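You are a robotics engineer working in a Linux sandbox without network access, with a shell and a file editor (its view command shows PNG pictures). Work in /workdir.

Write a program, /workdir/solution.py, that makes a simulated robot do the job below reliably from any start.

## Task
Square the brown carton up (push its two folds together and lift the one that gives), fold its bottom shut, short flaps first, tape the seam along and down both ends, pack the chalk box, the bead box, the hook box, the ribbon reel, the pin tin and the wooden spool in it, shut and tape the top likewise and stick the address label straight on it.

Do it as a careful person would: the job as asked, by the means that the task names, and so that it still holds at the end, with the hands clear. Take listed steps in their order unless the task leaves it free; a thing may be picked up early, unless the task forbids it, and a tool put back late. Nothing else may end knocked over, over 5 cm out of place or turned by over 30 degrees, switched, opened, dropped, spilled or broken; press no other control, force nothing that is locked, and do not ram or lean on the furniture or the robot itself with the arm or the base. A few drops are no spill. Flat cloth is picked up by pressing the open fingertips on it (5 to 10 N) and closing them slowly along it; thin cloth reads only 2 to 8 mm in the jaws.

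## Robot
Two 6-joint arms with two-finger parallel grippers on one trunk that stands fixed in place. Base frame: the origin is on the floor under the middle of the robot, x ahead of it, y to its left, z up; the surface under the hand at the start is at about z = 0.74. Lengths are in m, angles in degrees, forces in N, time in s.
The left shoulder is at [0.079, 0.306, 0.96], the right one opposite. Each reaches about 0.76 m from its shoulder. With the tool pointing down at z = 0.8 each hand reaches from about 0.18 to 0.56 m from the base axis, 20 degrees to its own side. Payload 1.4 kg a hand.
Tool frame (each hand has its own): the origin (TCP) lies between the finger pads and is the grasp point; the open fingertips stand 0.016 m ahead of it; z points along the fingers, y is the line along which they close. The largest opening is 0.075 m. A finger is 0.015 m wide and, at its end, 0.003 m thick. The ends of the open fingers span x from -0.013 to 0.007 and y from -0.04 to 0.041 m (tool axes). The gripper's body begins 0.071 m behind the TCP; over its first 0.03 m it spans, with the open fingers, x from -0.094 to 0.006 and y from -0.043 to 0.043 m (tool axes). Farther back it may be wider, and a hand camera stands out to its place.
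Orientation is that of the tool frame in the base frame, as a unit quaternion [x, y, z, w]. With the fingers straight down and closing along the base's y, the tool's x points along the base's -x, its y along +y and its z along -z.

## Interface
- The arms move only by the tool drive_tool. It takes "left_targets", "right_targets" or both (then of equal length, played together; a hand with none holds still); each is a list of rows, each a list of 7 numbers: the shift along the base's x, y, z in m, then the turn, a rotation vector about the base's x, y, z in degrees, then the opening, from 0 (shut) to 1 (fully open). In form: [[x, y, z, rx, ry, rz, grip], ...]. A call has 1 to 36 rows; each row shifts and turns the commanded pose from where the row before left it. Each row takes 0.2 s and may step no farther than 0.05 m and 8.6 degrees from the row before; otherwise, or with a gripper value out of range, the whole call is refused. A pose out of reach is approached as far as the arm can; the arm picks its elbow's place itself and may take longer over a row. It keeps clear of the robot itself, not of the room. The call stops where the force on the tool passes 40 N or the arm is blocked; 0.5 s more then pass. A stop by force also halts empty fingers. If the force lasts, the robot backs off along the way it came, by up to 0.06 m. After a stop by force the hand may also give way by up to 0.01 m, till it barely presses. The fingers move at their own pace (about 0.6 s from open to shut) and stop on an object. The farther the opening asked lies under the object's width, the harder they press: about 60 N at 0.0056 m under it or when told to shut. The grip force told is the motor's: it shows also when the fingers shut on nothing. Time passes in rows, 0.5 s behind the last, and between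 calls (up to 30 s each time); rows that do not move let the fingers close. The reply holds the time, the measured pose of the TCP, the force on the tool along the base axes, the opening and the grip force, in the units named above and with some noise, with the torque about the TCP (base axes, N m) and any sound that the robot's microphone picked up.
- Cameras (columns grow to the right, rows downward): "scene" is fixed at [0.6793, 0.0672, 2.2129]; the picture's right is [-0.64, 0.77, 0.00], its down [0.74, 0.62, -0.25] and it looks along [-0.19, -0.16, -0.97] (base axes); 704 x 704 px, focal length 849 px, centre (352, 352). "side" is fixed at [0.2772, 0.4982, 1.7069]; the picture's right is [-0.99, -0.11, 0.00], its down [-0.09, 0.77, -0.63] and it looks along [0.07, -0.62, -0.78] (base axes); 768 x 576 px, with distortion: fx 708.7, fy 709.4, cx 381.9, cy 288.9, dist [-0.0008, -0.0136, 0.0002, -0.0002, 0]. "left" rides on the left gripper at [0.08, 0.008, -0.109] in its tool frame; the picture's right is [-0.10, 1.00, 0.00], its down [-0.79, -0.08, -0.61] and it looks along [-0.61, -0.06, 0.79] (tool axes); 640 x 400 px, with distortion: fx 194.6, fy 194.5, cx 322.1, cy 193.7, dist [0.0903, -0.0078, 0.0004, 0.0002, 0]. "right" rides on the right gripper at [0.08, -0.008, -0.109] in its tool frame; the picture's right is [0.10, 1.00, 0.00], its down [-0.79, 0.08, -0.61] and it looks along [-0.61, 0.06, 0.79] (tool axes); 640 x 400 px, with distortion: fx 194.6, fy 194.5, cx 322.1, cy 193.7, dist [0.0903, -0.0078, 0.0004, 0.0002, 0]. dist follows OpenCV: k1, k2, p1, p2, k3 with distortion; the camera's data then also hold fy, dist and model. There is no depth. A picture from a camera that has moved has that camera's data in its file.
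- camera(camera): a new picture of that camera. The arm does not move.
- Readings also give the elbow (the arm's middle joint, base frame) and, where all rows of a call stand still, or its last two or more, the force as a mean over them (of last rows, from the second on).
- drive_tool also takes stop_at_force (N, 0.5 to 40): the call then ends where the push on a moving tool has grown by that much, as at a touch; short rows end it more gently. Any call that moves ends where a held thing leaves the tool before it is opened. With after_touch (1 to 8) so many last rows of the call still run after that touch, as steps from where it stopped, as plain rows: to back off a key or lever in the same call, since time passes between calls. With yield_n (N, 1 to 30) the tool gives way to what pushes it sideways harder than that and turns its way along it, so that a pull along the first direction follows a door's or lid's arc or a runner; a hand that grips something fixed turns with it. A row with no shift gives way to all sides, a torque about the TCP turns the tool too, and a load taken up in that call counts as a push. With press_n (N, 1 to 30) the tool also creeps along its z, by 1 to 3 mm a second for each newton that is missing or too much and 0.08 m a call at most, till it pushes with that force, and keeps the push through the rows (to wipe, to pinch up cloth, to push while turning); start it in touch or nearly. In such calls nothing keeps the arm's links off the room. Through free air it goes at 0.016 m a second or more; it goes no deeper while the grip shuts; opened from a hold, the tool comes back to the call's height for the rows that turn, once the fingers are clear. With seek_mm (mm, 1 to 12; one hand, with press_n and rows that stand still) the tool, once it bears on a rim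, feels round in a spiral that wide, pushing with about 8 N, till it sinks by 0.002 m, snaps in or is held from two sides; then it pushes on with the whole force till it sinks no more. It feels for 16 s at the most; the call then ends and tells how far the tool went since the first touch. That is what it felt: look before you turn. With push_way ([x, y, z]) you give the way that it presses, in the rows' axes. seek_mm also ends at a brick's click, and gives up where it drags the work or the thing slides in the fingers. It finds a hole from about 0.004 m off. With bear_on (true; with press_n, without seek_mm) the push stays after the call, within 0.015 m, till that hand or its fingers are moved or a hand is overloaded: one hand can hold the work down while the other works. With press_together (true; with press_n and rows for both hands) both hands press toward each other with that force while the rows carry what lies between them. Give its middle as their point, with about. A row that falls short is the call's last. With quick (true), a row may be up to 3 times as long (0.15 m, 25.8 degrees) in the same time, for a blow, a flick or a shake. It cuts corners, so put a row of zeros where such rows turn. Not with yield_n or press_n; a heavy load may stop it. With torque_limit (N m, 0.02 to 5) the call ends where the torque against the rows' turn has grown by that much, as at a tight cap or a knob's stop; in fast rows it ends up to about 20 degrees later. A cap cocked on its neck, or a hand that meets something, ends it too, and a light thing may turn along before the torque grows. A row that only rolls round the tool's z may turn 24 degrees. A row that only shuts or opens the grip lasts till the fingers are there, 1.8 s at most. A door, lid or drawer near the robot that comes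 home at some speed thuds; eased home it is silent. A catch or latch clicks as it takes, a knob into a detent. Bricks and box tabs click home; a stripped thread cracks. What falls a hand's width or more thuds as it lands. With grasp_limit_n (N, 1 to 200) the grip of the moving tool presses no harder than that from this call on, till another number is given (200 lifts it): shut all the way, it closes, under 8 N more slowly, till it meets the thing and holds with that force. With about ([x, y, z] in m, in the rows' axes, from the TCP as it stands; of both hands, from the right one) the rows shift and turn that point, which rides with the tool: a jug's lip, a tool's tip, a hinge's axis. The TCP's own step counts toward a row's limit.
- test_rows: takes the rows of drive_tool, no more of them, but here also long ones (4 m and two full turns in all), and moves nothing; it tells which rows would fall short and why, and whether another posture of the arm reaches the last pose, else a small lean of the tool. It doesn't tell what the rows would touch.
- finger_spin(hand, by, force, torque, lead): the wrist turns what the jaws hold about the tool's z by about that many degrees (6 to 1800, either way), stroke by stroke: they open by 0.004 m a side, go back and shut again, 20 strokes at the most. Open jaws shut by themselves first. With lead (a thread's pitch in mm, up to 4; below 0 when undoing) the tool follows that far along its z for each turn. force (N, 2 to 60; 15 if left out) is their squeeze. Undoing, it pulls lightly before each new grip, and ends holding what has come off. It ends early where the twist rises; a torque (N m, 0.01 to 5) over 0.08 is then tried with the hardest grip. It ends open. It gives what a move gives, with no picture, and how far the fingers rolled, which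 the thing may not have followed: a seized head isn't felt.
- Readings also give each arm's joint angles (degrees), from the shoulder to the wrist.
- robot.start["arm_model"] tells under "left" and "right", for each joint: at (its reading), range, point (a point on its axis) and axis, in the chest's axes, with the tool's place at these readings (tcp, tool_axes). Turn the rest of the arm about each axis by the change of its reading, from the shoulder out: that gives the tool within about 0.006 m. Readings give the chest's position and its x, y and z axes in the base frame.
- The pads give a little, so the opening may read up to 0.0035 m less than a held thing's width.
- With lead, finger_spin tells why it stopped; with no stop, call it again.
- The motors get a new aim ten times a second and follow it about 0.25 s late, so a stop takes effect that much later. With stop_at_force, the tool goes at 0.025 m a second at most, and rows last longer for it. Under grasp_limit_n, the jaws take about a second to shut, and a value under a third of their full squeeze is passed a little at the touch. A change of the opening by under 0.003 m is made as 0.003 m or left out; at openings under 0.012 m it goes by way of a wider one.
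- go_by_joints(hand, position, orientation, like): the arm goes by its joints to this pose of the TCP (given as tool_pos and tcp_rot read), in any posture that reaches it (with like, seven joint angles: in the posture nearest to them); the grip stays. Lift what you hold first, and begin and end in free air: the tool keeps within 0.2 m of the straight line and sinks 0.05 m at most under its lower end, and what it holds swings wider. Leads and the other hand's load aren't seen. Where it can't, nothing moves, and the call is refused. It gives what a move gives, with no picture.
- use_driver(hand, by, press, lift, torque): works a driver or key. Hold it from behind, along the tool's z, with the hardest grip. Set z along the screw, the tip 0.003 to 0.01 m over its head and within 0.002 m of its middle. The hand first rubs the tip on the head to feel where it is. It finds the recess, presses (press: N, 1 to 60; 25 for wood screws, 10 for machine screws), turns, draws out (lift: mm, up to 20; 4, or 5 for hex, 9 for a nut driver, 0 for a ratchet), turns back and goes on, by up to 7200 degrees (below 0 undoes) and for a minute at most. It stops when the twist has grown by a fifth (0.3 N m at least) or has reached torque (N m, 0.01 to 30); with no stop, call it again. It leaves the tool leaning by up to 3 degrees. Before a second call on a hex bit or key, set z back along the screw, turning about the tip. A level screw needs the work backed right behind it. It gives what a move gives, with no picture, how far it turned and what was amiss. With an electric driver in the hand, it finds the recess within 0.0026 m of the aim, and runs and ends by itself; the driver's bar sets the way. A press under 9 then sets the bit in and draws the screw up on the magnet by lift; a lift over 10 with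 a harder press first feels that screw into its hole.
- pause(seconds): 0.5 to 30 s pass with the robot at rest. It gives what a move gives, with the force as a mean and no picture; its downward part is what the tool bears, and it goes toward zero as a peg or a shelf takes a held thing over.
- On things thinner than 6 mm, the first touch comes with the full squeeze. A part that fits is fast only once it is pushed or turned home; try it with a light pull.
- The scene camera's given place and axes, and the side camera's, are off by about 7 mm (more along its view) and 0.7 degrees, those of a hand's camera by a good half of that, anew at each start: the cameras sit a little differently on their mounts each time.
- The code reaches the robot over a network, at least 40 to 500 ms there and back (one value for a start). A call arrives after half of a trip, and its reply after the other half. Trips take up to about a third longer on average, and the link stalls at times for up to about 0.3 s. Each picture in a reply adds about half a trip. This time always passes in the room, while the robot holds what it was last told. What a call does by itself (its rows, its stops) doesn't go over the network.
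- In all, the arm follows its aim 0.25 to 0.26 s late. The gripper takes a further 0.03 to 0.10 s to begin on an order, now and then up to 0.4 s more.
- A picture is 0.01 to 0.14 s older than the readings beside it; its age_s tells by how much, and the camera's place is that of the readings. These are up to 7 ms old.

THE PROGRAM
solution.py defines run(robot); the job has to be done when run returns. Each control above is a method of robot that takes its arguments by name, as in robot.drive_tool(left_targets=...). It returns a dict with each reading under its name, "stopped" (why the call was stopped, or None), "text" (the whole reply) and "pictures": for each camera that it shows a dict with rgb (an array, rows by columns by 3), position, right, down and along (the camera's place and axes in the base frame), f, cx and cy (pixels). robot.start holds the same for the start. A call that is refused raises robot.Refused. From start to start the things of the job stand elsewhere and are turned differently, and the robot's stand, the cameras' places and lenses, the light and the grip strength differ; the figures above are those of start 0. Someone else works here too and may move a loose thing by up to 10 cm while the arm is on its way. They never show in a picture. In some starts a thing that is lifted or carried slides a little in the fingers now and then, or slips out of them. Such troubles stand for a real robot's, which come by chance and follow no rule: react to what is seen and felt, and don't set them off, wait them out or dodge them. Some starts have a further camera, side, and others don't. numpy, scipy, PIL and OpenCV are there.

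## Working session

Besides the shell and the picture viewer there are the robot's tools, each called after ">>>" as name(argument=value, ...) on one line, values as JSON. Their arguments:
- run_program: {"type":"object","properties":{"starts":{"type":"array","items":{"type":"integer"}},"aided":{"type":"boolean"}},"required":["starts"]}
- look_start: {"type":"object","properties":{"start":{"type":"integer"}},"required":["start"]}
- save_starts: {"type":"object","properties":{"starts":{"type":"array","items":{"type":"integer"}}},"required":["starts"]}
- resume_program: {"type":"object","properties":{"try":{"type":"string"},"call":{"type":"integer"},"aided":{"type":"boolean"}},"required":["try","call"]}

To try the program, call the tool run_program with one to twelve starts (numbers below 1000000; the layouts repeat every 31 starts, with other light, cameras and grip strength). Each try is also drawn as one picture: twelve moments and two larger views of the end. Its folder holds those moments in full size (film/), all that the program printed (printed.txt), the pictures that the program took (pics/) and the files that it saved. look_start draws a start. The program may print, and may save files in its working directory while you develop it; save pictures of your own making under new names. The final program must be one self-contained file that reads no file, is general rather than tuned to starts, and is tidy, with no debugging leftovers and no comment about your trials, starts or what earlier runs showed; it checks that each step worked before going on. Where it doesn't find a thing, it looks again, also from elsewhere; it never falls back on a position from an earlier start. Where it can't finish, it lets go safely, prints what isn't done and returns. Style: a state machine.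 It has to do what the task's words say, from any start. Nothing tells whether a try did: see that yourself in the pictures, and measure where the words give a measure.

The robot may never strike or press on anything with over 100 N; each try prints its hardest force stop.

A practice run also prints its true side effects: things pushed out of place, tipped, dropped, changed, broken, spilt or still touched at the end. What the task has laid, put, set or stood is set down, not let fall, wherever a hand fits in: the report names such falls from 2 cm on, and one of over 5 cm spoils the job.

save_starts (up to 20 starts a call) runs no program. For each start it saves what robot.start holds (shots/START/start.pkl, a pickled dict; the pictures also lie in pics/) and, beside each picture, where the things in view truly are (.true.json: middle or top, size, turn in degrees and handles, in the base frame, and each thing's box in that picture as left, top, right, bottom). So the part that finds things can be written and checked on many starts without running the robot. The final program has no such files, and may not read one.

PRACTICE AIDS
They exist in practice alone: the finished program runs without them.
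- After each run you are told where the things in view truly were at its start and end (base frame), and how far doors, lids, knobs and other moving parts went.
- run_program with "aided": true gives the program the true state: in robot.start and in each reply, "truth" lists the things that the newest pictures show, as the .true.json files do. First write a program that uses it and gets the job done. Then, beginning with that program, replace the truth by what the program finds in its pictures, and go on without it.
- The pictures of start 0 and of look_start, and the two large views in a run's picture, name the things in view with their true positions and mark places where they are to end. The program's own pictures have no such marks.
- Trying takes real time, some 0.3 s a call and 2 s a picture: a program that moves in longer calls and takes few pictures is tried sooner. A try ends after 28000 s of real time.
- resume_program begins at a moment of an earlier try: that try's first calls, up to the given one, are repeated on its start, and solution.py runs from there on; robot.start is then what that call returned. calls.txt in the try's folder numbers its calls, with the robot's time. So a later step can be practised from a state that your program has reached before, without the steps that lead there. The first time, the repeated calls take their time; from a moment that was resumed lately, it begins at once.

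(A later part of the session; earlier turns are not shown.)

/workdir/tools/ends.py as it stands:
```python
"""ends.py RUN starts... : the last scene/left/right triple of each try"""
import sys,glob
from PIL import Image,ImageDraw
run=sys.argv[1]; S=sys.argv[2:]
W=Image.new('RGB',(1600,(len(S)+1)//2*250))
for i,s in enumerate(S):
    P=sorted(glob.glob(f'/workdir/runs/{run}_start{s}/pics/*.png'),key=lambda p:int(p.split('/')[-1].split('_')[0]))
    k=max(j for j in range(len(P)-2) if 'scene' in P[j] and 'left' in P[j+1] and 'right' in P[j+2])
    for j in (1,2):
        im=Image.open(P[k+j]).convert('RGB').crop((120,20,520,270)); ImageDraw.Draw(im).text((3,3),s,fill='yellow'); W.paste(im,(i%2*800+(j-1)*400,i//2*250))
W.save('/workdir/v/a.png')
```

```bash
cd /workdir && cat src/job3.py
```

```text
from job2 import *


# ---------------------------------------------------------------- working with the tape gun

ROLL_FORCE, CLEAR = 6.5, END + ROLLER_RADIUS


class Taper(Folder):
    """The moves with the tape gun."""

    def lift_gun(self, hold):
        arms, width = self.arms, np.abs(hold[:3, 1]) @ GUN_PARTS[0][1].half * 2
        opening = OPEN if 'tape gun' in self.fallen else width + 0.034
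        T = lying_gun(self.approach('right', 'tape gun', lambda seen: over_gun(seen, hold, self.around('tape gun'))[1], opening)) @ hold
        arms.line('right', backed(T, 0.05), T, step=0.012)
        if arms.lag('right') > 0.01:
            raise Trouble('the fingers do not get down beside the handle of the tape gun')
        arms.grip('right', 0, grasp_limit_n=200)
        if abs(arms.width('right') - width) > 0.006:
            raise Trouble('the fingers missed the handle of the tape gun')
        PEEK(self, 'right')
        self.gun_place = self.room.seen.pop('tape gun')
        self.hold, arms.load['right'] = hold, gun_load(hold)
        arms.weight['right'] = GUN_WEIGHT, apply(inv(hold), GUN_MIDDLE)
        arms.shift('right', 0.05 * UP, step=0.008)
        PEEK(self, 'right')

    def lay_gun(self, spot, *lean):
        arms, (leaning, resting) = self.arms, landing(spot, self.hold, *lean)
        self.go('right', shifted(leaning, 0.05 * UP), step=0.025)
        arms.line('right', shifted(leaning, 0.002 * UP), step=0.007)
        PEEK(self, 'right')
        arms.weight['right'], arms.load['right'], self.hold = (0.0, TIP), NO_LOAD, None
        self.room.seen['tape gun'] = spot
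        arms.line('right', leaning)
        if any(lean):
            arms.line('right', resting, step=0.004, opening=arms.width('right') + 0.01)
        elif spot.kind == 'tape gun':
            self.fallen.discard(spot.kind)
        self.let_go('right', 0.046, 0.06)

    def move_gun(self, goal):
        """Takes the gun a step toward the goal. If it cannot be taken, the carton makes room or the gun is dragged."""
        seen, blocks = self.room.seen['tape gun'], self.around('tape gun')
        margin, step = plan_gun_move(seen, goal, self.room, blocks)
        if margin > 0.5:
            TRACE('move gun', seen.kind, seen.place, seen.yaw, step[1].kind, step[1].place, step[1].yaw, step[2:])
            self.lift_gun(step[0])
            self.lay_gun(*step[1:])
            if step[1] is goal:
                return
        elif away := clear_of_gun(self.carton, seen, self.room):
            self.fallen.add('tape gun')
            self.shift_carton(away)
        else:
            TRACE('drag', seen.kind, seen.place, seen.yaw)
            self.fallen.add('tape gun')
            self.drag(*self.required(plan_gun_drag(seen, goal, self.room, blocks), 'take the tape gun'), 8)
        self.park()
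        self.note('tape gun')

    def roll(self, *spots, step=0.006):
        """Takes the roller through spots: along the seam, above the top, the gun's slope, and its push along and down.

        Returns where it has got to: along, across and above."""
        C, path = self.carton, []
        for along, up, slope, push, down in spots:
            G = working_gun(C, along, up, slope)
            pushes = [(push * C.e - down * UP, apply(G, ROLLER))]
            path.append(loaded('right', G @ self.hold, pushes))
        heard = len(self.arms.sounds)  # dev
        self.arms.line('right', *path, step=step)
        G = self.arms.pose('right', pushes) @ inv(self.hold)
        TRACE('roll', vec(*spots[-1]), (apply(G, ROLLER) - C.top) @ C.T[:3, :3], round(math.degrees(math.atan2(-G[2, 0], G[:3, 0] @ C.e))), self.arms.sounds[heard:])
        return (apply(G, ROLLER) - C.top) @ C.T[:3, :3]

    def strips(self):
        """For each strip of tape since this was last asked, how often it was heard coming off the roll."""
        heard, self.arms.sounds = ''.join(self.arms.sounds), []
        return [part.count('rip') for part in heard.split('snap')]

    def hold_down(self, T, point, force):
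        """Lowers the left hand to T and presses down there with a point of it. Returns how far above that stays."""
        pushes = [(-force * UP, apply(T, point))]
        self.arms.line('left', T, loaded('left', T, pushes), step=0.007)
        TRACE('hold', apply(self.arms.pose('left', pushes), point) - apply(T, point), self.arms.force('left'))
        return (apply(self.arms.pose('left', pushes), point) - apply(T, point))[2]

    def roll_on_end(self, side, slope, heights):
        """Rolls over an end wall through some heights, and pushes harder till the tape is heard. Returns the strips."""
        for force in ROLL_FORCE + (vec(0, 2.5, 5) if side > 0 else vec(0.5, 2.5)):
            self.roll((side * CLEAR, heights[0], slope, -side * force, 0))
            if 'rip' in self.arms.sounds:
                break
        for up in heights[1:]:
            reached = self.roll((side * CLEAR, up, slope, -side * force, -side))[2]
            caught_on_edge = reached > max(up + 0.005, -0.014)
            far_enough = reached < (-0.044 if self.arms.sounds.count('rip') > 2 else -0.056)
            if side < 0 and caught_on_edge:
                self.roll((side * (CLEAR + 0.002), up, slope, 0, 0), (side * CLEAR, up, slope, -side * force, 0))
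            elif side < 0 and far_enough:
                break
        return self.strips()

    def tape_seam(self):
        arms, C, blocks = self.arms, self.carton, self.room.blocks()
        paddle = self.required(plan_paddle(C, blocks), 'hold the flaps down')
        self.go('right', working_gun(C, 0.155, -0.055, 88) @ self.hold, step=0.025)
        arms.travel('left', shifted(paddle_pose(C, paddle), 0.085 * UP), self.around(), 0)
        C = self.unmoved(loose(0.004, 1.5, 1, 3, 4))
        above = self.hold_down(paddle_pose(C, paddle), PALM_SIDE, 22)
        self.carton = C.but(L=90, R=90, N=88, F=88)
        C = self.locate(loose(0.006, 2, 1, 0, 4), (), ['left'])
        if above > 0.004 or min(C.flaps.values()) < 66:
            raise Trouble('the long flaps do not go down')
        self.strips()
        self.roll((CLEAR, -0.046, 88, 0, 0))
        first = self.roll_on_end(1, 88, (-0.046, -0.036, -0.024, -0.008))
        self.roll((CLEAR, -0.004, 88, -1, -1))
        for up in (0.02, 0.027):
            if self.roll((CLEAR, up - 0.004, 88, 0, -1), (0.112, up + 0.004, 88, 0, 0), (0.098, up, 88, 0, 0))[0] < 0.103:
                break
        raised = self.roll((0.096, 0.014, 88, 0, ROLL_FORCE))[2] - 0.0125
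        self.hold = shifted(self.hold, (-0.7 * np.clip(raised, -0.006, 0.012), 0, 0))
        self.roll((0.05, 0.014, 88, -1, ROLL_FORCE))
        begun = self.strips()
        PEEK(self, 'left')
        steady = steady_pose(C, self.required(plan_steady(C, blocks), 'hold the carton'))
        arms.line('left', paddle_pose(C, paddle), shifted(paddle_pose(C, paddle), 0.04 * UP), step=0.01)
        if first[-1] < 2 or len(begun) > 1 or not begun[0]:
            raise Trouble('the tape has not taken hold')
        arms.travel('left', shifted(steady, 0.035 * UP), self.around())
        self.hold_down(shifted(steady, 0.004 * UP), TIP, 16)
        for along, slope in ((0, 78), (-0.04, 60), (-0.075, 52), (-0.104, 46)):
            self.roll((along, 0.014, slope, -1, ROLL_FORCE))
        top = self.strips()
        PEEK(self)
        reached = self.roll((-0.106, 0.014, 45, -1, 0), (-CLEAR - 0.002, 0.014, 40, -1, 0), (-CLEAR - 0.002, -0.002, 38, 0, 1))[2]
        up = -0.002 + np.clip(-0.0195 - reached, -0.016, 0.004)
        self.roll((-CLEAR - 0.002, up, 38, 0, 1))
        last = self.roll_on_end(-1, 38, np.linspace(up - 0.001, -0.054, 6))
        PEEK(self, 'left')
        self.roll((-CLEAR, -0.048, 38, 1, 1), (-CLEAR, -0.054, 42, 1, 1))
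        for slope in range(46, 75, 4):
            if len(last) == 1 and 'snap' not in arms.sounds:
                self.roll((-CLEAR, -0.054, slope, 2, 1))
        self.roll((-0.15, -0.05, 60, 0, 0), (-0.16, 0.05, 65, 0, 0), step=0.012)
        self.roll((-0.02, 0.08, 70, 0, 0), step=0.02)
        arms.line('left', steady, shifted(steady, 0.045 * UP), step=0.01)
        TRACE('rips', first, begun, top, last)
        if len(top) > 1 or top[0] < 4 or last[0] < 2:
            raise Trouble('the tape does not run along the whole seam and down both ends')
```

```bash
cd /workdir && python3 tools/ends.py 114 146 147 148 149 150 151 152 153 154 155 && cat v/x150.py && cat v/g156.py && cat src/job.py
```

```text
import sys; sys.path.insert(0,'/workdir/src')
from job import *
np.set_printoptions(precision=3,suppress=True,linewidth=200)
def run(robot):
    st={}
    def truth():
        t={}
        for c in ('scene','left'):
            t.update({x['name']:x for x in robot.camera(camera=c)['truth']})
        st.update(t); return st
    def tell(r,tag):
        t=truth(); g=t['red tape gun']; c=t['brown carton']; e=heading(c['yaw']); f=heading(c['yaw']+90)
        top=vec(*c['centre'])-0.0765*f+0.052*UP
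        T=frame(r['right_tool_pos'],Rot.from_quat(r['right_tcp_rot']).as_matrix()); G=T@inv(WORK_HOLD)
        h=vec(*g['handles'][0]); d=unit(vec(*g['centre'])-h); w=unit(G[:3,2]-d*(G[:3,2]@d)); v=np.cross(w,d)
        roller=h+0.2224*d-0.0747*v; R=np.column_stack([e,f,UP])
        print(tag,'roller',np.round((roller-top)@R*1000),'d',d@R,'w',G[:3,2]@R,'gun',g['yaw'],g['tilt'],'C',c['centre'],c['yaw'],'F',vec(*r['right_force'])@R,r['right_joint angles'],[l for l in r['text'].split('\n') if l.startswith('heard')])
        return e,f
    e,f=tell(robot.start,'start'); print([l for l in robot.start['text'].split('\n') if not l.startswith(('left_','right_','chest'))])
    def move(d,tag): tell(robot.drive_tool(right_targets=[[*map(float,d/2),0,0,0,0]]*2+[[0]*7]),tag)
    for i in range(3): move(0.004*e,'e')
    for i in range(2): move(0.005*f,'+f')
    for i in range(4): move(-0.005*f,'-f')
import sys,glob,pickle,json,time
sys.path.insert(0,'src')
from job import *
from PIL import Image
np.set_printoptions(precision=3,suppress=True)
def state(d,want):
    for p in sorted(glob.glob(d+'/state_*.pkl'),key=lambda p:int(p.split('_')[-1][:-4])):
        j,name=pickle.load(open(p,'rb'))
        if name==want: return j
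def view(p):
    c=json.load(open(p.replace('.png','.json'))); c['rgb']=np.array(Image.open(p).convert('RGB')); c.setdefault('f',c.get('fx')); return View(c)
j=state(sorted(glob.glob('runs/*_start32'))[-1],'tape')
BASES.update({h:j.arms.truing[h].base@READ_BASES[h] for h in HANDS})
room=j.room; v=view('runs/114_start156/pics/369_scene.png')
C=Fit(roughly(v,j.carton),loose(0.02,5,1,3,8),[v]).shape
seen=search(v,'tape gun upside down',vec(0.55,-0.5,TABLE),0.25,0,180)
home=gun_at(j.gun_home.place,j.gun_home.yaw)
for s in room.seen.values(): s.__dict__.setdefault('kind',None)
room.seen['tape gun']=seen; blocks=room.blocks('tape gun')+C.blocks()
if __name__=='__main__':
    print(room.bench[:3,3],azimuth(room.bench[:3,0]),'C',C.middle,C.yaw,'gun',seen.place,seen.yaw,seen.score,'home',home.place,home.yaw)
    goal=gun_rest(home,room,blocks)[1]; print('goal',goal.place,goal.yaw)
    t=time.time(); m,step=plan_gun_move(seen,goal,room,blocks); s=step[1]
    print(m,time.time()-t,step[0],s.kind,s.place,s.yaw,step[2:],gun_room(s,room,blocks))
    print(apply(inv(room.bench)@lying_gun(s),GUN_BALLS[:,:3]))
from job5 import *


# ---------------------------------------------------------------- the state machine

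PATIENCE = 26


class Job(Labeller):
    """Each state does one step, checks it and returns the next state. After trouble it is entered anew."""

    def __init__(self, robot):
        super().__init__(robot)
        self.troubles = (Trouble, robot.Refused)
        self.gun_home = self.way_in = None
        self.guesses, self.seams, self.slips = [], 0, 0
        self.pushes = itertools.cycle((0.01, 0.013, 0.016))
        self.labelled = False

    def survey(self):
        self.carton, self.room = None, Room()
        self.park()
        scene = self.eyes.look('scene')
        flat = self.find('flat carton', [scene])
        scene.spread = vec(0, 0, 0.015, 0, 0, 0) + 1e-6
        fit = Fit(lying_flat(flat.place, flat.yaw), loose(0.012, 3), [scene])
        self.carton, self.eyes.scene_move = fit.shape, fit.moves[0] @ self.eyes.scene_move
        self.eyes.place(scene)
        for name in ('rod block', 'sheet'):
            self.note(name, [scene])
            self.room.anchor()
        views = self.true_up(scene)
        for name in ('rod block', 'tape gun', 'sheet', 'label', *ITEMS):
            self.note(name, views[:1])
            self.room.anchor()
        self.gun_home = self.room.seen['tape gun']
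        return self.clear_bench

    def clear_bench(self):
        """Puts aside the items that lie where the carton will be worked on, or behind that place."""
        C = upright(*PACKING_SPOTS[0], True)
        for name in ITEMS:
            seen, blocks = self.room.seen[name], self.around(name)
            if distances(seen.place[None], [WORK_ZONE])[0] < 0:
                margin, take = plan_take(seen, blocks)
                blocks += C.blocks() + [WORK_ZONE]
                further, put = plan_put(seen.kind, take, plan_packing(C, name, {}, blocks)[1], self.room, blocks)
                if min(margin, further) > 0:
                    self.lift_item(name, take)
                    self.put_item(*put)
        return self.make_room

    def make_room(self):
        self.park()
        self.review()
        C, blocks = self.locate(loose(0.01, 3, 3), ()), self.room.blocks()
        margin = min(squaring_margins(C, self.room, blocks))
        if margin < 6:
            better, goal = squaring_place(C, self.room, blocks)
            TRACE('slide', margin, better, goal.middle - C.middle, goal.yaw - C.yaw)
            gun = self.room.seen['tape gun']
            if min(better, plan_slide(C, goal, blocks)[0]) < 6 and gun_gap(gun, C.blocks()) < 50:
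                further, aside = gun_aside(gun, C, self.room, self.around('tape gun'))
                if further > 8:
                    self.move_gun(aside)
                    return self.make_room
            if better > margin + 3:
                self.slide_flat(goal)
                self.locate(loose(0.01, 4))
        return self.square

    def square(self):
        self.guesses = [self.carton.but(skew=a) for a in (2, 25, 50, 78)]
        self.open_up(next(self.pushes))
        if self.locate(loose(0.006, 2, 8, 3, 3)).skew < 55:
            raise Trouble('the carton has folded up again')
        return self.stand

    def spot(self, spots, margins, what, sealed=False):
        goal = self.required(best_place(spots, sealed or self.carton.sealed, margins, self.room, self.room.blocks()), what)
        TRACE('goal', goal.middle, goal.yaw)
        return goal

    def placed(self, spots, margins, what, *without):
        """Whether the carton stands well for some work. If not, it is shifted."""
        if min(margins(self.carton, self.room.blocks(*without))) > self.least:
            return True
        self.shift_carton(self.spot(spots, margins, what))

    def stand(self):
        """Brings the carton, open end up and squared, to a place where it can be worked on."""
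        C = self.carton
        self.review()
        spots, margins = (PACKING_SPOTS, packing_margins) if C.sealed else (FOLDING_SPOTS, short_flap_margins)
        lying, askew = C.w[2] < 0.5, not C.sealed and abs(C.skew - 90) > 5.5 and min(C.flaps[k] for k in 'LR') < 14
        if not (lying or askew or min(margins(C, self.room.blocks())) < self.least + 0.5):
            return self.fetch if C.sealed else self.fold_short

        def all_margins(goal, blocks):
            yield plan_raising(C, before_shearing(goal), blocks)[0] + 5
            yield from margins(goal, blocks)

        if self.packed:
            self.shift_carton(self.spot(spots, margins, 'work'))
        elif (plan := best_place(spots, C.sealed, all_margins, self.room, self.room.blocks()))[0] < 0.5 and lying:
            self.carry(self.required(lying_place(C, self.spot(spots, margins, 'work'), self.room, self.room.blocks()), 'shift the carton'))
        else:
            self.guesses = [C, self.required(plan, 'stand the carton up')]
            self.raise_up(self.guesses[1])
        self.locate(loose(0.008, 3, 4, 3, 4))
        return self.stand

    def fold_short(self):
        for k in 'NF':
            if self.carton.flaps[k] > 3.5 and min(self.carton.flaps[s] for s in 'LR') < 12:
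                self.bend(k, -10)
                self.locate(loose(0.008, 3, 3, 2, 5))
        for k in 'RL':
            if self.carton.flaps[k] < 14:
                self.bend(k, BEND[k])
                if self.locate(loose(0.008, 3, 3, 8, 2)).flaps[k] < 14:
                    raise Trouble('a short flap has not bent')
        if min(self.carton.flaps[k] for k in 'LR') < 58:
            self.press_short_flaps()
            self.locate(loose(0.008, 3, 3, 8, 2))
        return self.crease_short

    def crease_short(self):
        for k in 'RLRLRL':
            if self.carton.flaps[k] < 86:
                self.squeeze(k)
                if min(self.carton.flaps[s] for s in 'LR') >= 86:
                    self.locate(loose(0.008, 3, 2, 6, 2))
        if min(self.carton.flaps[k] for k in 'LR') < 85:
            raise Trouble('the short flaps do not stay down')
        return self.fold_long

    def fold_long(self):
        self.review()
        goal = self.spot(SEALING_SPOTS, sealing_margins, 'tape the seam')
        for k in 'NF':
            if self.carton.flaps[k] < 28:
                if plan_bend(self.carton, k, BEND[k], self.room.blocks(), goal)[0] < self.least:
                    self.shift_carton(goal)
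                self.bend(k, BEND[k], goal)
                if self.locate(loose(0.01, 4, 1.5, 3, 8)).flaps[k] < 28:
                    raise Trouble('a long flap has not bent')
        return self.take_gun

    def take_gun(self):
        """Takes the gun for work, after placing the carton and the gun for that if need be."""
        in_the_way = 'tape gun' in self.fallen and min(taping_margins(self.carton, self.room.blocks('tape gun'))) < self.least
        if in_the_way or min(gun_margins(self.room.seen['tape gun'], WORK_HOLD, self.around('tape gun'))) < LEAST_MARGIN:
            self.move_gun(self.required(gun_rest(self.gun_home, self.room, self.around('tape gun')), 'turn the tape gun round'))
        elif self.placed(SEALING_SPOTS, taping_margins, 'tape the seam', 'tape gun'):
            self.lift_gun(WORK_HOLD)
            return self.tape
        return self.take_gun

    def tape(self):
        self.guesses = [self.carton, self.carton.but(**SHUT)]
        self.tape_seam()
        return self.check_tape

    def check_tape(self):
        self.guesses = [self.carton.but(**SHUT), self.carton.but(N=43, F=43)]
        self.rest_gun()
        if min(self.locate(loose(0.008, 3, 1, 0, 6), HANDS, (), self.guesses).flaps.values()) < 66:
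            return self.take_gun
        self.seams += 1
        near_home = gap(self.room.seen['tape gun'].T, self.gun_home.T)[0] < 0.2
        return self.turn_round if near_home and self.seams < 2 else self.return_gun

    def rest_gun(self):
        if self.hold is not None:
            margin, rest = gun_rest(self.gun_home, self.room, self.around())
            self.lay_gun(rest if min(margin, *gun_margins(rest, self.hold, self.around())) > 1 else self.gun_place)

    def turn_round(self):
        self.review()
        end = self.spot(PACKING_SPOTS, packing_margins, 'pack the carton', True)
        margins = functools.partial(swinging_margins, start=self.carton, end=end)
        return self.lay_on_side if self.placed(SWINGING_SPOTS, margins, 'turn the carton over') else self.turn_round

    def lay_on_side(self):
        self.guesses = [self.carton, turned_over(self.carton)]
        self.swing_over()
        if not self.locate(loose(0.015, 4, 1.5, 1, 2), HANDS, (), self.guesses).sealed:
            raise Trouble('the carton has not swung over')
        return self.stand

    def fetch(self):
        """Takes the next item as it has to go into the carton, or first puts it where it can be taken so."""
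        waiting = [name for name in ITEMS if name not in self.packed]
        if not waiting:
            self.locate(loose(0.008, 3, 1, 2, 2))
            return self.fold_short
        relays = []
        for name in waiting:
            seen, blocks = self.room.seen[name], self.around(name)
            flat = alike(seen.kind, name)
            if flat:
                self.way_in, wanted = plan_packing(self.carton, name, self.packed | {'bumps': self.bumps}, blocks)
            else:
                wanted = functools.partial(plan_tipping, blocks=blocks)
            margin, take = wanted(seen)
            if margin > 4:
                if flat:
                    self.lift_item(name, take)
                    return self.stow
                further, put = plan_put(name, tipped_flat(name, take), None, self.room, blocks)
            else:
                margin, take = plan_take(seen, blocks)
                further, put = plan_put(seen.kind, take, wanted, self.room, blocks)
            relays.append((min(margin + 3, further), (name, take, put)))
            if relays[-1][0] > 2.5:
                break
        name, take, put = self.required(max(relays, key=lambda r: r[0]), 'take an item')
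        self.lift_item(name, take)
        self.put_item(*put)
        return self.fetch

    def stow(self):
        if self.held:
            self.set_inside(self.way_in)
        return self.fetch

    def return_gun(self):
        self.park()
        self.note('tape gun')
        d, a = gap(*[lying_gun(seen) @ frame(GUN_MIDDLE) for seen in (self.room.seen['tape gun'], self.gun_home)])
        if d < 0.02 and a < 12:
            return self.turn_round if self.seams < 2 else self.stick_label
        self.move_gun(self.gun_home)
        return self.return_gun

    def stick_label(self):
        if not self.labelled:
            if self.label is None:
                self.peel()
            self.lay_label()
        return self.smooth_label

    def smooth_label(self):
        self.locate(loose(0.006, 2))
        askew = self.dab_label()
        self.park()
        print('Done.' if abs(askew) < 5 else 'Not done: the label is %.0f degrees askew.' % abs(askew))

    def free_hands(self):
        """Lets go of the carton, notes what has left the fingers, takes both hands into the open and empties them."""
        arms = self.arms
        if self.labelled:
            self.label, arms.load['left'], arms.opening['left'] = None, NO_LOAD, max(arms.opening['left'], 0.012)
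        for hand in HANDS:
            pinching = not len(arms.load[hand]) and arms.width(hand) > arms.opening[hand] + 0.0008
            arms.play({hand: [arms.pose(hand)] * 4}, {hand: min(OPEN, arms.width(hand) + 0.025)} if pinching else None)
        if self.hold is not None and arms.width('right') < 0.012:
            self.lose('tape gun', 'right')
        if self.held and not self.still_held():
            self.lose(self.held[0], self.held[2][0])
        for hand in HANDS:
            arms.withdraw(hand, self.around())
        if self.held:
            self.put_back()
        self.rest_gun()
        self.park([h for h in HANDS if not len(arms.load[h])])

    def lose(self, name, hand):
        """Notes that a thing has left a hand. Till it is seen again, it is taken to lie under it."""
        self.hold = self.held = None
        self.arms.weight[hand], self.arms.load[hand] = (0.0, TIP), NO_LOAD
        self.room.seen[name] = Sighting(name, vec(*self.arms.tip(hand)[:2], TABLE + STENCILS[name].height), self.gun_home.yaw, 0.0)
        self.fallen.add(name)
        self.slips += 1

    def regroup(self, state):
        """Finds out how things stand after trouble, and returns the state to go on with."""
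        self.free_hands()
        if state == self.survey:
            return state
        guesses = [C for C in dict.fromkeys((self.carton, *self.guesses)) if max(abs(C.w[2]), abs(C.f[2])) > 0.9999]
        C = self.locate(loose(0.012, 4, 1.5 if self.seams else 8, 8, 8), [h for h in HANDS if not len(self.arms.load[h])], (), guesses)
        for name in [name for name, seen in self.room.seen.items() if not seen.score]:
            (self.seek if name in ITEMS else self.note)(name)
        self.review()
        if C.w[2] < 0.5 and state != self.clear_bench:
            return self.stand if C.skew > 55 else self.make_room
        if state in (self.fold_short, self.crease_short, self.fetch) and max(C.flaps[k] for k in 'NF') < 10:
            return self.stand
        return self.take_gun if state == self.tape else state

    def give_up(self):
        for step in (self.free_hands, self.park):
            try:
                step()
            except self.troubles as trouble:
                print('While letting go:', trouble)
        steps = [('shutting and taping the bottom', self.seams > 0), *[('packing the ' + name, name in self.packed) for name in ITEMS],
                 ('shutting and taping the top', self.seams > 1), ('sticking the label on', self.labelled), ('tidying up', False)]
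        print('Not done:', ', '.join(step for step, done in steps if not done) + '.')

    def run(self, state):
        """Goes from state to state. Gives up where one is entered too often, without the job getting on or a thing slipping."""
        efforts, upset, progress = collections.Counter(), False, None
        while state:
            if progress != (progress := (self.seams, len(self.packed), min(self.slips, 20))):
                efforts, self.least = collections.Counter(), LEAST_MARGIN
            efforts[state.__name__] += 3 if upset else 1
            if efforts[state.__name__] > PATIENCE:
                return self.give_up()
            try:
                if upset:
                    state, upset = self.regroup(state), False
                CHECKPOINT(self, state)
                self.guesses = [self.carton]
                state = state()
            except self.troubles as trouble:
                print('Trouble in %s: %s' % (state.__name__, trouble))
                BLAME()
                upset = True


def run(robot):
    job = Job(robot)
    job.run(job.survey)
```

View /workdir/v/a.png

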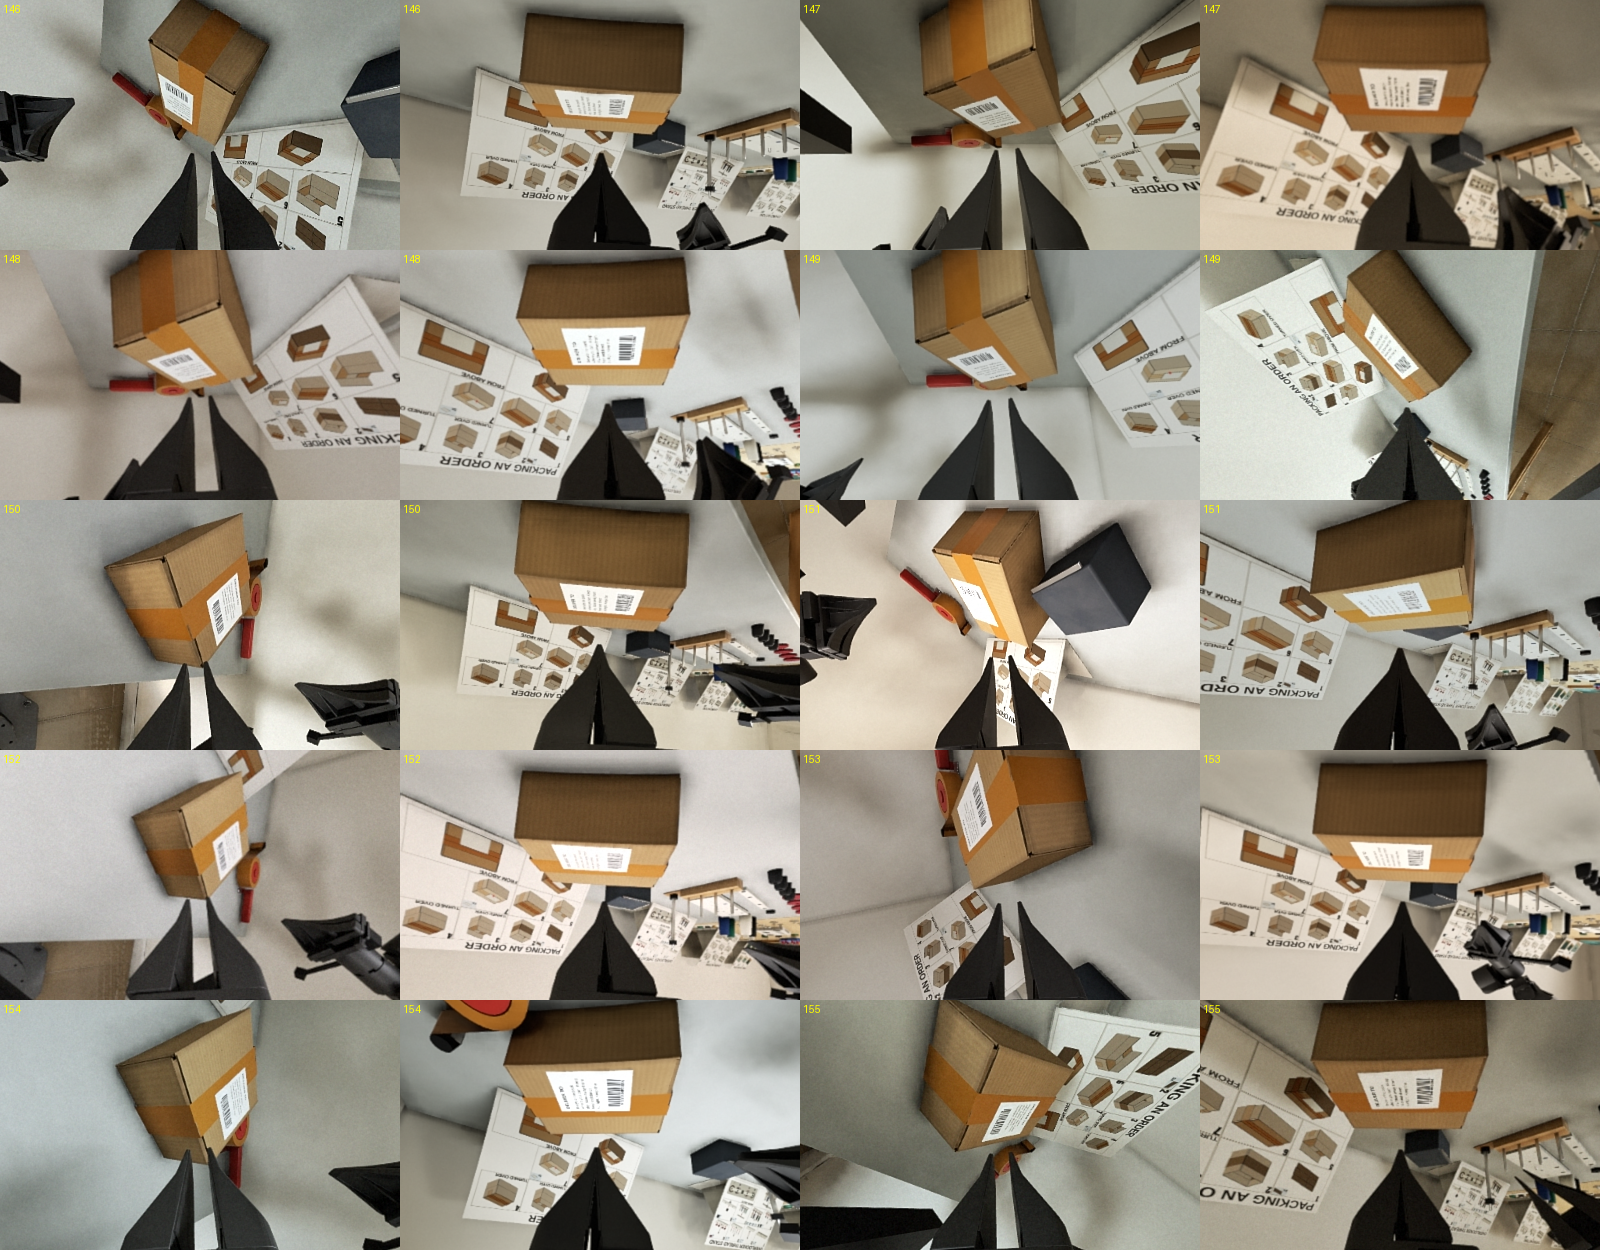

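```bash
cd /workdir && cat src/room.py && grep -n "GUN_RESTS\|def lying_gun\|def gun_at\|GUN_PARTS" src/*.py && sed -n '/^def plan_drag/,/^def /p' src/plan.py && cat runs/114_start151/printed.txt && cat runs/114_start156/printed.txt && time python3 v/g156.py
```

```text
from find import *


# ---------------------------------------------------------------- the room

def item_blocks(kind, place, yaw, raised=0.0):
    size = vec(*SIZES[kind]) + raised * UP
    if STENCILS[kind].period:
        return [standing(place, yaw, size)]
    return [standing(place, a, size * (1, 0.414, 1)) for a in (0, 45, 90, 135)]


def gun_at(place, yaw, kind='tape gun'):
    return Sighting(kind, vec(*place[:2], TABLE + STENCILS[kind].height), yaw)


def lying_gun(seen):
    return seen.T @ GUN_LIES[seen.kind]


def gun_blocks(G):
    return [Block(G @ frame((u, v, 0)), (*half, 0.029)) for u, v, *half in
            ((0.01, 0, 0.065, 0.011), (0.128, 0.026, 0.05, 0.05), (0.21, -0.015, 0.0375, 0.035))]


class Room:
    """What has been seen on the bench, and the blocks that the arms have to keep clear of.

    The bench's frame has its origin at the table's front edge, where the side wall meets it."""

    LANDMARKS = {'tape gun': frame((0.122, 0.133, 0), rz(8)), 'rod block': frame((0.257, 0.983, 0))}

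    def __init__(self):
        self.seen = {}
        self.bench = None

    def anchor(self):
        """Places the bench by the landmarks that were seen."""
        names = [n for n in self.LANDMARKS if n in self.seen]
        seen, known = [self.seen[n].T for n in names], [self.LANDMARKS[n] for n in names]
        yaw = azimuth(seen[-1][:3, 0]) - azimuth(known[-1][:3, 0])
        spans = [(poses[-1] - poses[0])[:2, 3] for poses in (seen, known)]
        agree = len(names) == 2 and abs(np.linalg.norm(spans[0]) - np.linalg.norm(spans[1])) < 0.025
        if agree and abs(azimuth(spans[0]) - azimuth(spans[1]) - yaw) < 6:
            yaw = azimuth(spans[0]) - azimuth(spans[1])
        self.bench = frame(seen[-1][:3, 3] - rz(yaw) @ known[-1][:3, 3], rz(yaw))
        self.bench[2, 3] = TABLE

    def shapes(self, name):
        T = frame((*self.seen[name].place[:2], TABLE), rz(self.seen[name].yaw))
        if name == 'sheet':
            return [Block(T @ frame(R=ry(-58)) @ frame((0.146, 0, -0.03)), (0.15, 0.21, 0.033))]
        if name in ITEMS:
            return item_blocks(self.seen[name].kind, T[:3, 3], self.seen[name].yaw, 0.007)
        if name == 'tape gun':
            return gun_blocks(lying_gun(self.seen[name]))
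        feeder = ((0.027, (0.12, 0.118, 0.075)), (-0.03, (0.076, 0.054, 0.075)))
        return [standing(apply(T, (0, y, 0)), self.seen[name].yaw, size) for y, size in feeder]

    def blocks(self, *without):
        if self.bench is None:
            return [standing(p, 0, size) for p, size in (((0.6, 0), (0.85, 2, 0.1)), ((0.5, -0.81), (2, 0.5, 2)),
                                                         ((0.9, 0), (0.5, 2, 0.27)), ((0.8, 0.6), (0.55, 0.95, 0.24)))]
        fixtures = [((0.0, -0.241), (3.0, 0.5, 2.0)), ((0.94, 0.5), (0.5, 3.0, 2.0)),
                    ((0.257, 0.983), (0.24, 0.052, 0.03)), ((0.24, 0.983), (0.18, 0.012, 0.105)),
                    ((0.347, 0.983), (0.045, 0.035, 0.23)), ((0.067, 1.27), (0.03, 0.6, 0.035)),
                    ((0.25, 1.4), (0.22, 0.7, 0.12)), ((0.58, 1.3), (0.25, 0.54, 0.27))]
        blocks = [standing(apply(self.bench, (*p, 0)), azimuth(self.bench[:3, 0]), size) for p, size in fixtures]
        return blocks + [b for name in self.seen if name not in (*without, 'rod block') for b in self.shapes(name)]

    def inland(self, P):
        """How far behind the table's front edge the points lie at the least."""
        return apply(inv(self.bench), P)[..., 0].min()
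src/find.py:120:GUN_PARTS = [(frame((0.007, 0, 0)), box_looks((0.13, 0.0215, 0.032), RED)),
src/find.py:127:GUN_RESTS = {'tape gun': (0, 0), 'tape gun on its roll': (-90, 21), 'tape gun on its roller': (90, 8), 'tape gun upside down': (-180, 0)}
src/find.py:129:GUN_LIES = {kind: frame(R=ry(-pitch) @ rx(roll)) for kind, (roll, pitch) in (GUN_RESTS | LEANING).items()}
src/find.py:134:FALLEN |= {kind: Figure(360, *[(lie @ T, solid) for T, solid in GUN_PARTS]) for kind, lie in GUN_LIES.items()}
src/job3.py:13:        arms, width = self.arms, np.abs(hold[:3, 1]) @ GUN_PARTS[0][1].half * 2
src/plan.py:331:    holds = [frame((u, 0, 0), rx(-GUN_RESTS[kind][0]) @ pointing(0, dip, flip))
src/plan.py:334:    head = gun_blocks(np.eye(4))[1:] + [Block(T, solid.half + (0.013, 0.005, 0.003)) for T, solid in GUN_PARTS[4:]]
src/plan.py:418:    takes = {side: [(min(gun_margins(seen, hold, blocks)), hold) for hold in plain_holds(side)] for side in GUN_RESTS}
src/room.py:13:def gun_at(place, yaw, kind='tape gun'):
src/room.py:17:def lying_gun(seen):
def plan_drag(tops, gain, blocks):
    """How a hand presses on one of the tops of a thing that cannot be taken, and the way that it draws it.

    Tops and gain depend on that way. The gain tells how much better off the thing is after it."""
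    def options(way):
        return [(hand, tipped(p, pointing(azimuth(p - arm_base(hand)) + swing, dip, roll)), way) for hand in HANDS[::-1] for p in tops(way)
                for dip, swing, roll in variants((55, 42, 70, 30, 20), (0, -25, 25, -50, 50), (0, 90, -90))]

    def margins(option):
        hand, T, way = option
        for d in (0 * way, 0.035 * UP, way):
            yield comfort({hand: shifted(T, d)}, 0, blocks)

    ways = sorted((0.08 * heading(az) for az in range(0, 360, 15)), key=gain, reverse=True)
    return best((option for way in ways[:5] for option in options(way)), margins, 5)


def plan_carton_drag(C, goal, room, blocks):
Trouble in check_tape: the carton does not look as it should
Done.
Trouble in take_gun: stopped in row 7 (right hand): the held thing left the tool; the commanded pose is now the measured one
Trouble in tape: stopped in row 6 (right hand): the held thing left the tool; the commanded pose is now the measured one
Trouble in take_gun: the tape gun was not found
Trouble in take_gun: the tape gun was not found
Trouble in take_gun: the tape gun was not found
Trouble in take_gun: the tape gun was not found
Trouble in take_gun: the tape gun was not found
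Trouble in take_gun: the tape gun was not found
Trouble in take_gun: the tape gun was not found
Trouble in take_gun: the tape gun was not found
Not done: shutting and taping the bottom, packing the chalk box, packing the bead box, packing the hook box, packing the ribbon reel, packing the pin tin, packing the wooden spool, shutting and taping the top, sticking the label on, tidying up.
[ 0.343 -0.782  0.74 ] -1.5040393323746457 C [ 0.537 -0.273  0.866] -52.459226742812206 gun [ 0.575 -0.588  0.766] 134.58328500983447 0.8385017514228821 home [ 0.469 -0.651  0.769] 5.471630744039594
goal [ 0.429 -0.631  0.769] 30
5.3971594395031985 1.6309666633605957 [[ 0.906  0.    -0.423  0.015]
 [-0.     1.     0.     0.   ]
 [ 0.423 -0.     0.906  0.   ]
 [ 0.     0.     0.     1.   ]] tape gun on its roll [ 0.35  -0.405  0.771] -45 (0.025, 15) 18.7289200682146
[[-0.03   0.403  0.016]
 [-0.013  0.387  0.025]
 [ 0.004  0.371  0.034]
 [ 0.039  0.337  0.048]
 [ 0.071  0.307  0.043]
 [ 0.096  0.283  0.03 ]
 [ 0.083  0.295  0.076]
 [ 0.106  0.273  0.062]
 [ 0.122  0.259  0.113]
 [ 0.143  0.238  0.141]]
real	0m3.687s
user	0m3.794s
sys	0m0.056s
```

```bash
cd /workdir && cat src/motion.py && cat tools/ed.py
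```

```text
from plan import *


# ---------------------------------------------------------------- moving the arms

PARK = {'left': vec(25, -12, 95, 70, 0, 0), 'right': vec(5, -25, 85, 70, 0, 0)}
NO_LOAD = np.zeros((0, 4))


def between(A, B, step=0.03, turn_step=7.0):
    """Poses on the straight way from A to B, without A."""
    d, a = gap(A, B)
    n = max(1, math.ceil(max(d / step, a / turn_step) - 1e-6))
    return [blend(A, B, (i + 1) / n) for i in range(n)]


def by_joints(hand, qa, qb, step=0.036, turn_step=7.5):
    """Poses on the way from one set of joint angles to another, without the first."""
    n = max(1, int(np.abs(qb - qa).max() / turn_step))
    while True:
        poses = [fk(hand, qa + (qb - qa) * i / n) for i in range(n + 1)]
        steps = np.array([gap(a, b) for a, b in zip(poses, poses[1:])]).max(axis=0)
        over = max(steps[0] / step, steps[1] / turn_step)
        if over <= 1:
            return poses[1:]
        n = max(n + 1, int(n * over))


def joint_distance(a, b):
    return np.linalg.norm((a - b) * (1, 1, 0.8, 0.5, 0.4, 0.25))


class Route:
    """Finds joint angles on a way between two sets of them. Away from its ends, the room on it is at least the berth."""

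    def __init__(self, start, goal, room, berth, rng):
        self.start, self.goal, self.room, self.berth, self.rng = start, goal, room, berth, rng
        self.ends = [(q, min(room(q), berth) - 0.004) for q in (start, goal)]

    def clear(self, *way):
        for a, b in zip(way, way[1:]):
            n = int(joint_distance(a, b) / 2.0) + 1
            for i in sorted(range(1, n + 1), key=lambda k: -(k & -k)):
                q = a + (b - a) * i / n
                if self.room(q) < min([self.berth] + [least + 0.001 * joint_distance(q, end) for end, least in self.ends]):
                    return False
        return True

    def near(self, q, spread):
        q = q + spread * self.rng.normal(size=6) * vec(12, 10, 14, 16, 18, 25)
        return np.clip(q, Q_LOW + vec(8, 8, 27, 8, 8, 8), Q_HIGH - 8)

    def find(self, vias):
        for way in [[self.start, self.goal]] + [[self.start, via, self.goal] for via in vias]:
            if self.clear(*way):
                return way
        trees = [[[self.start]], [[self.goal]]]
        for k in range(1000):
            tree, opposite = trees[k % 2], trees[1 - k % 2]
            branch = tree[self.rng.integers(len(tree)) if k > 60 else 0]
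            q = self.near(branch[-1] + vec(0, -9, -3, 0, 0, 0), self.rng.uniform(0.3, 1.6))
            if self.clear(branch[-1], q):
                tree.append(branch + [q])
                for rest in sorted(opposite, key=lambda way: joint_distance(q, way[-1]))[:2]:
                    if self.clear(q, rest[-1]):
                        return self.tightened((tree[-1] + rest[::-1])[::-1 if k % 2 else 1])
        return None

    def tightened(self, way):
        """The way with its corners left out or drawn in as far as it stays clear."""
        for k in range(600):
            if len(way) == 2:
                break
            i = 1 + k % (len(way) - 2)
            a, corner, b = way[i - 1:i + 2]
            q = self.near(corner + self.rng.random(6) ** 3 * (a + self.rng.random() * (b - a) - corner), 0.2)
            if k % 100 < 10 and self.clear(a, b):
                del way[i]
            elif sum(joint_distance(end, corner) - joint_distance(end, q) for end in (a, b)) > 1 and self.clear(a, q, b):
                way[i] = q
        return way


class Arms:
    """Drives the two arms. Poses are true ones unless they are called read; cmd is what a hand was last told."""

    def __init__(self, robot):
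        self.robot = robot
        self.last = robot.pause(seconds=0.5)
        self.sent = {h: self.read(h) for h in HANDS}
        self.opening = {h: min(OPEN, self.width(h)) for h in HANDS}
        self.load = dict.fromkeys(HANDS, NO_LOAD)
        self.weight = dict.fromkeys(HANDS, (0.0, TIP))
        self.sounds = []
        self.rng = np.random.default_rng(1)
        self.true_up({h: Truing(h) for h in HANDS})

    def true_up(self, truing):
        self.truing = truing
        BASES.update({h: truing[h].base @ READ_BASES[h] for h in HANDS})
        OFFSETS.update({h: truing[h].offsets for h in HANDS})
        self.cmd = {h: truing[h].true(self.sent[h]) for h in HANDS}

    def read(self, hand):
        return frame(self.last[hand + '_tool_pos'], Rot.from_quat(self.last[hand + '_tcp_rot']).as_matrix())

    def bearing(self, hand, T):
        weight, point = self.weight[hand]
        return [(weight * UP, apply(T, point))]

    def pose(self, hand, pushes=()):
        T = self.truing[hand].true(self.read(hand))
        return loaded(hand, T, [*pushes, *self.bearing(hand, T)], -GIVE_UNREAD)

    def aim(self, hand, T):
        return self.truing[hand].read(loaded(hand, T, self.bearing(hand, T)))

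    def tip(self, hand, pushes=()):
        return apply(self.pose(hand, pushes), TIP)

    def width(self, hand):
        return self.last[hand + '_grip_width']

    def force(self, hand):
        return np.array(self.last[hand + '_force'], float)

    def joints(self, hand):
        return reach(hand, self.pose(hand))

    def shape(self, hand):
        return np.vstack([hand_balls(max(self.opening[hand], self.width(hand))), self.load[hand]])

    def balls(self, hand):
        return arm_balls(hand, self.joints(hand), self.shape(hand))

    def halted(self, hands):
        """Notes that a stop has made the hands' commands what they read."""
        self.sent.update({h: self.read(h) for h in hands})
        self.cmd.update({h: self.pose(h) for h in hands})

    def play(self, paths, openings=None, **options):
        """Runs through the poses of one or both hands. Returns why it stopped early, or None."""
        self.opening.update(openings or {})
        aims = [{h: self.sent[h] for h in paths}]
        for i in range(max(len(p) for p in paths.values())):
            was, goal = aims[-1], {h: self.aim(h, p[min(i, len(p) - 1)]) for h, p in paths.items()}
            n = int(np.max([vec(*gap(was[h], goal[h])) / (0.049, 8.5) for h in paths])) + 1
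            aims += [{h: blend(was[h], goal[h], (k + 1) / n) for h in paths} for k in range(n)]
        for i in range(0, len(aims) - 1, 36):
            part = aims[i:i + 37]
            rows = {h + '_targets': [[*map(float, (b[h] - a[h])[:3, 3]), *map(float, rotvec(b[h][:3, :3] @ a[h][:3, :3].T)),
                                      float(np.clip(self.opening[h] / OPEN, 0, 1))] for a, b in zip(part, part[1:])]
                    for h in paths}
            self.last = self.robot.drive_tool(**rows, **options)
            lines = self.last['text'].split('\n')
            self.sounds += [s.strip() for line in lines if line.startswith('heard:') for s in line[6:].split(',')]
            stop = self.last['stopped'] or next((line for line in lines if 'out of reach' in line), None)
            if stop:
                self.halted([h for h in HANDS if h in paths or h + ' hand' in stop])
                return stop
            self.sent.update(part[-1])
        self.cmd.update({h: p[-1] for h, p in paths.items()})
        return None

    def run(self, paths, openings=None, **options):
        stop = self.play(paths, openings, **options)
        if stop:
            raise Trouble(stop)

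    def line(self, hand, *poses, step=0.02, opening=None, **options):
        path = [self.cmd[hand]]
        for T in poses:
            path += between(path[-1], T, step)
        self.run({hand: path[1:]}, None if opening is None else {hand: opening}, **options)

    def both(self, *pairs, step=0.02):
        """Moves the two hands together through pairs of poses."""
        paths = {h: [self.cmd[h]] for h in HANDS}
        for pair in pairs:
            n = max(len(between(paths[h][-1], pair[h], step)) for h in HANDS)
            for h in HANDS:
                paths[h] += [blend(paths[h][-1], pair[h], (i + 1) / n) for i in range(n)]
        self.run({h: p[1:] for h, p in paths.items()})

    def shift(self, hand, d, **options):
        self.line(hand, shifted(self.cmd[hand], d), **options)

    def grip(self, hand, opening, **options):
        self.run({hand: [self.cmd[hand]]}, {hand: opening}, **options)

    def settle(self, hand, T, within=0.0015):
        """Makes up for the friction of the joints till the fingertips are where T has them."""
        for _ in range(2):
            miss = apply(T, TIP) - self.tip(hand)
            if np.abs(miss).max() > within:
                self.shift(hand, 0.7 * miss, step=0.004)

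    def lag(self, hand):
        """How far the fingertips stand above where they were told to go."""
        return (self.tip(hand) - apply(self.cmd[hand], TIP))[2]

    def feel(self, hand, step, trail):
        """Lowers a hand step by step till it lags more than it does in free air. Returns the height of what it touches."""
        for _ in range(16):
            self.shift(hand, step)
            beyond = self.lag(hand) - trail
            TRACE('feel', hand, self.tip(hand)[2], beyond, self.force(hand))
            if beyond > 0.0032:
                return self.tip(hand)[2] + 0.2 * beyond
        raise Trouble('the %s hand found nothing to touch' % hand)

    def travel(self, hand, T, blocks, opening=None, step=0.036, via=None):
        """Takes a hand to T through free air, by way of another pose if that helps."""
        if opening is not None:
            self.opening[hand] = opening
        shape, beside, vias = self.shape(hand), self.balls(other(hand)), [] if via is None else [ik(hand, via)]

        def room(q):
            balls = arm_balls(hand, q, shape)
            return min(room_gap(balls, blocks), self_gap(hand, balls), arms_gap(balls, beside) - 0.015, wrist_radius(q) - 0.07)

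        routes = (Route(self.joints(hand), reach(hand, T), room, berth, self.rng) for berth in (0.035, 0.015))
        way = next(filter(None, (route.find([q for q in vias if spare(hand, q) > 0]) for route in routes)), None)
        if not way:
            raise Trouble('no clear way for the %s arm' % hand)
        self.run({hand: [P for a, b in zip(way, way[1:]) for P in by_joints(hand, a, b, step, 7.5 * step / 0.036)]})

    def park(self, hand, blocks):
        if np.abs(self.joints(hand) - PARK[hand]).max() > 6:
            self.travel(hand, fk(hand, PARK[hand]), blocks)
            if gap(self.pose(hand), self.cmd[hand])[0] > 0.012:
                TRACE('astray', hand, gap(self.pose(hand), self.cmd[hand]))
                self.halted([hand])

    def withdraw(self, hand, blocks):
        """Takes a hand out of tight quarters, by short straight moves that gain the most room."""
        shape, beside = self.shape(hand), self.balls(other(hand))

        def crowding(T):
            q = ik(hand, T)
            if spare(hand, q) < -2:
                return math.inf
            balls = arm_balls(hand, q, shape)
            gaps = np.minimum(distances(balls[:, :3], blocks), balls[:, 2] - TABLE) - balls[:, 3]
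            return (np.maximum(0.02 - np.append(gaps, [self_gap(hand, balls) - 0.01, arms_gap(balls, beside) - 0.02] * 3), 0) ** 2).sum()

        for _ in range(7):
            T = self.pose(hand)
            if crowding(T) < 1e-4:
                break
            ways = [UP, -T[:3, 2]] + [heading(az, dip) for az in range(0, 360, 45) for dip in (0, -45)]
            way = min(ways, key=lambda d: sum(crowding(shifted(T, s * d)) for s in (0.01, 0.02, 0.03, 0.04)) * (1 - 0.15 * d[2]))
            self.play({hand: between(T, shifted(T, 0.03 * way), 0.01)})
"""usage: from ed import sub"""
def sub(f,a,b,n=1):
    p='/workdir/src/'+f+'.py'; s=open(p).read()
    assert s.count(a)>=1 and (n==0 or s.count(a)==n),(f,s.count(a),a[:70])
    open(p,'w').write(s.replace(a,b))
def span(f,a,z,b):
    """replace from a up to (not including) z; z=None: to the end"""
    p='/workdir/src/'+f+'.py'; s=open(p).read(); assert s.count(a)==1,(f,s.count(a),a)
    i=s.index(a); j=len(s) if z is None else s.index(z,i+len(a))
    open(p,'w').write(s[:i]+b+s[j:])
```

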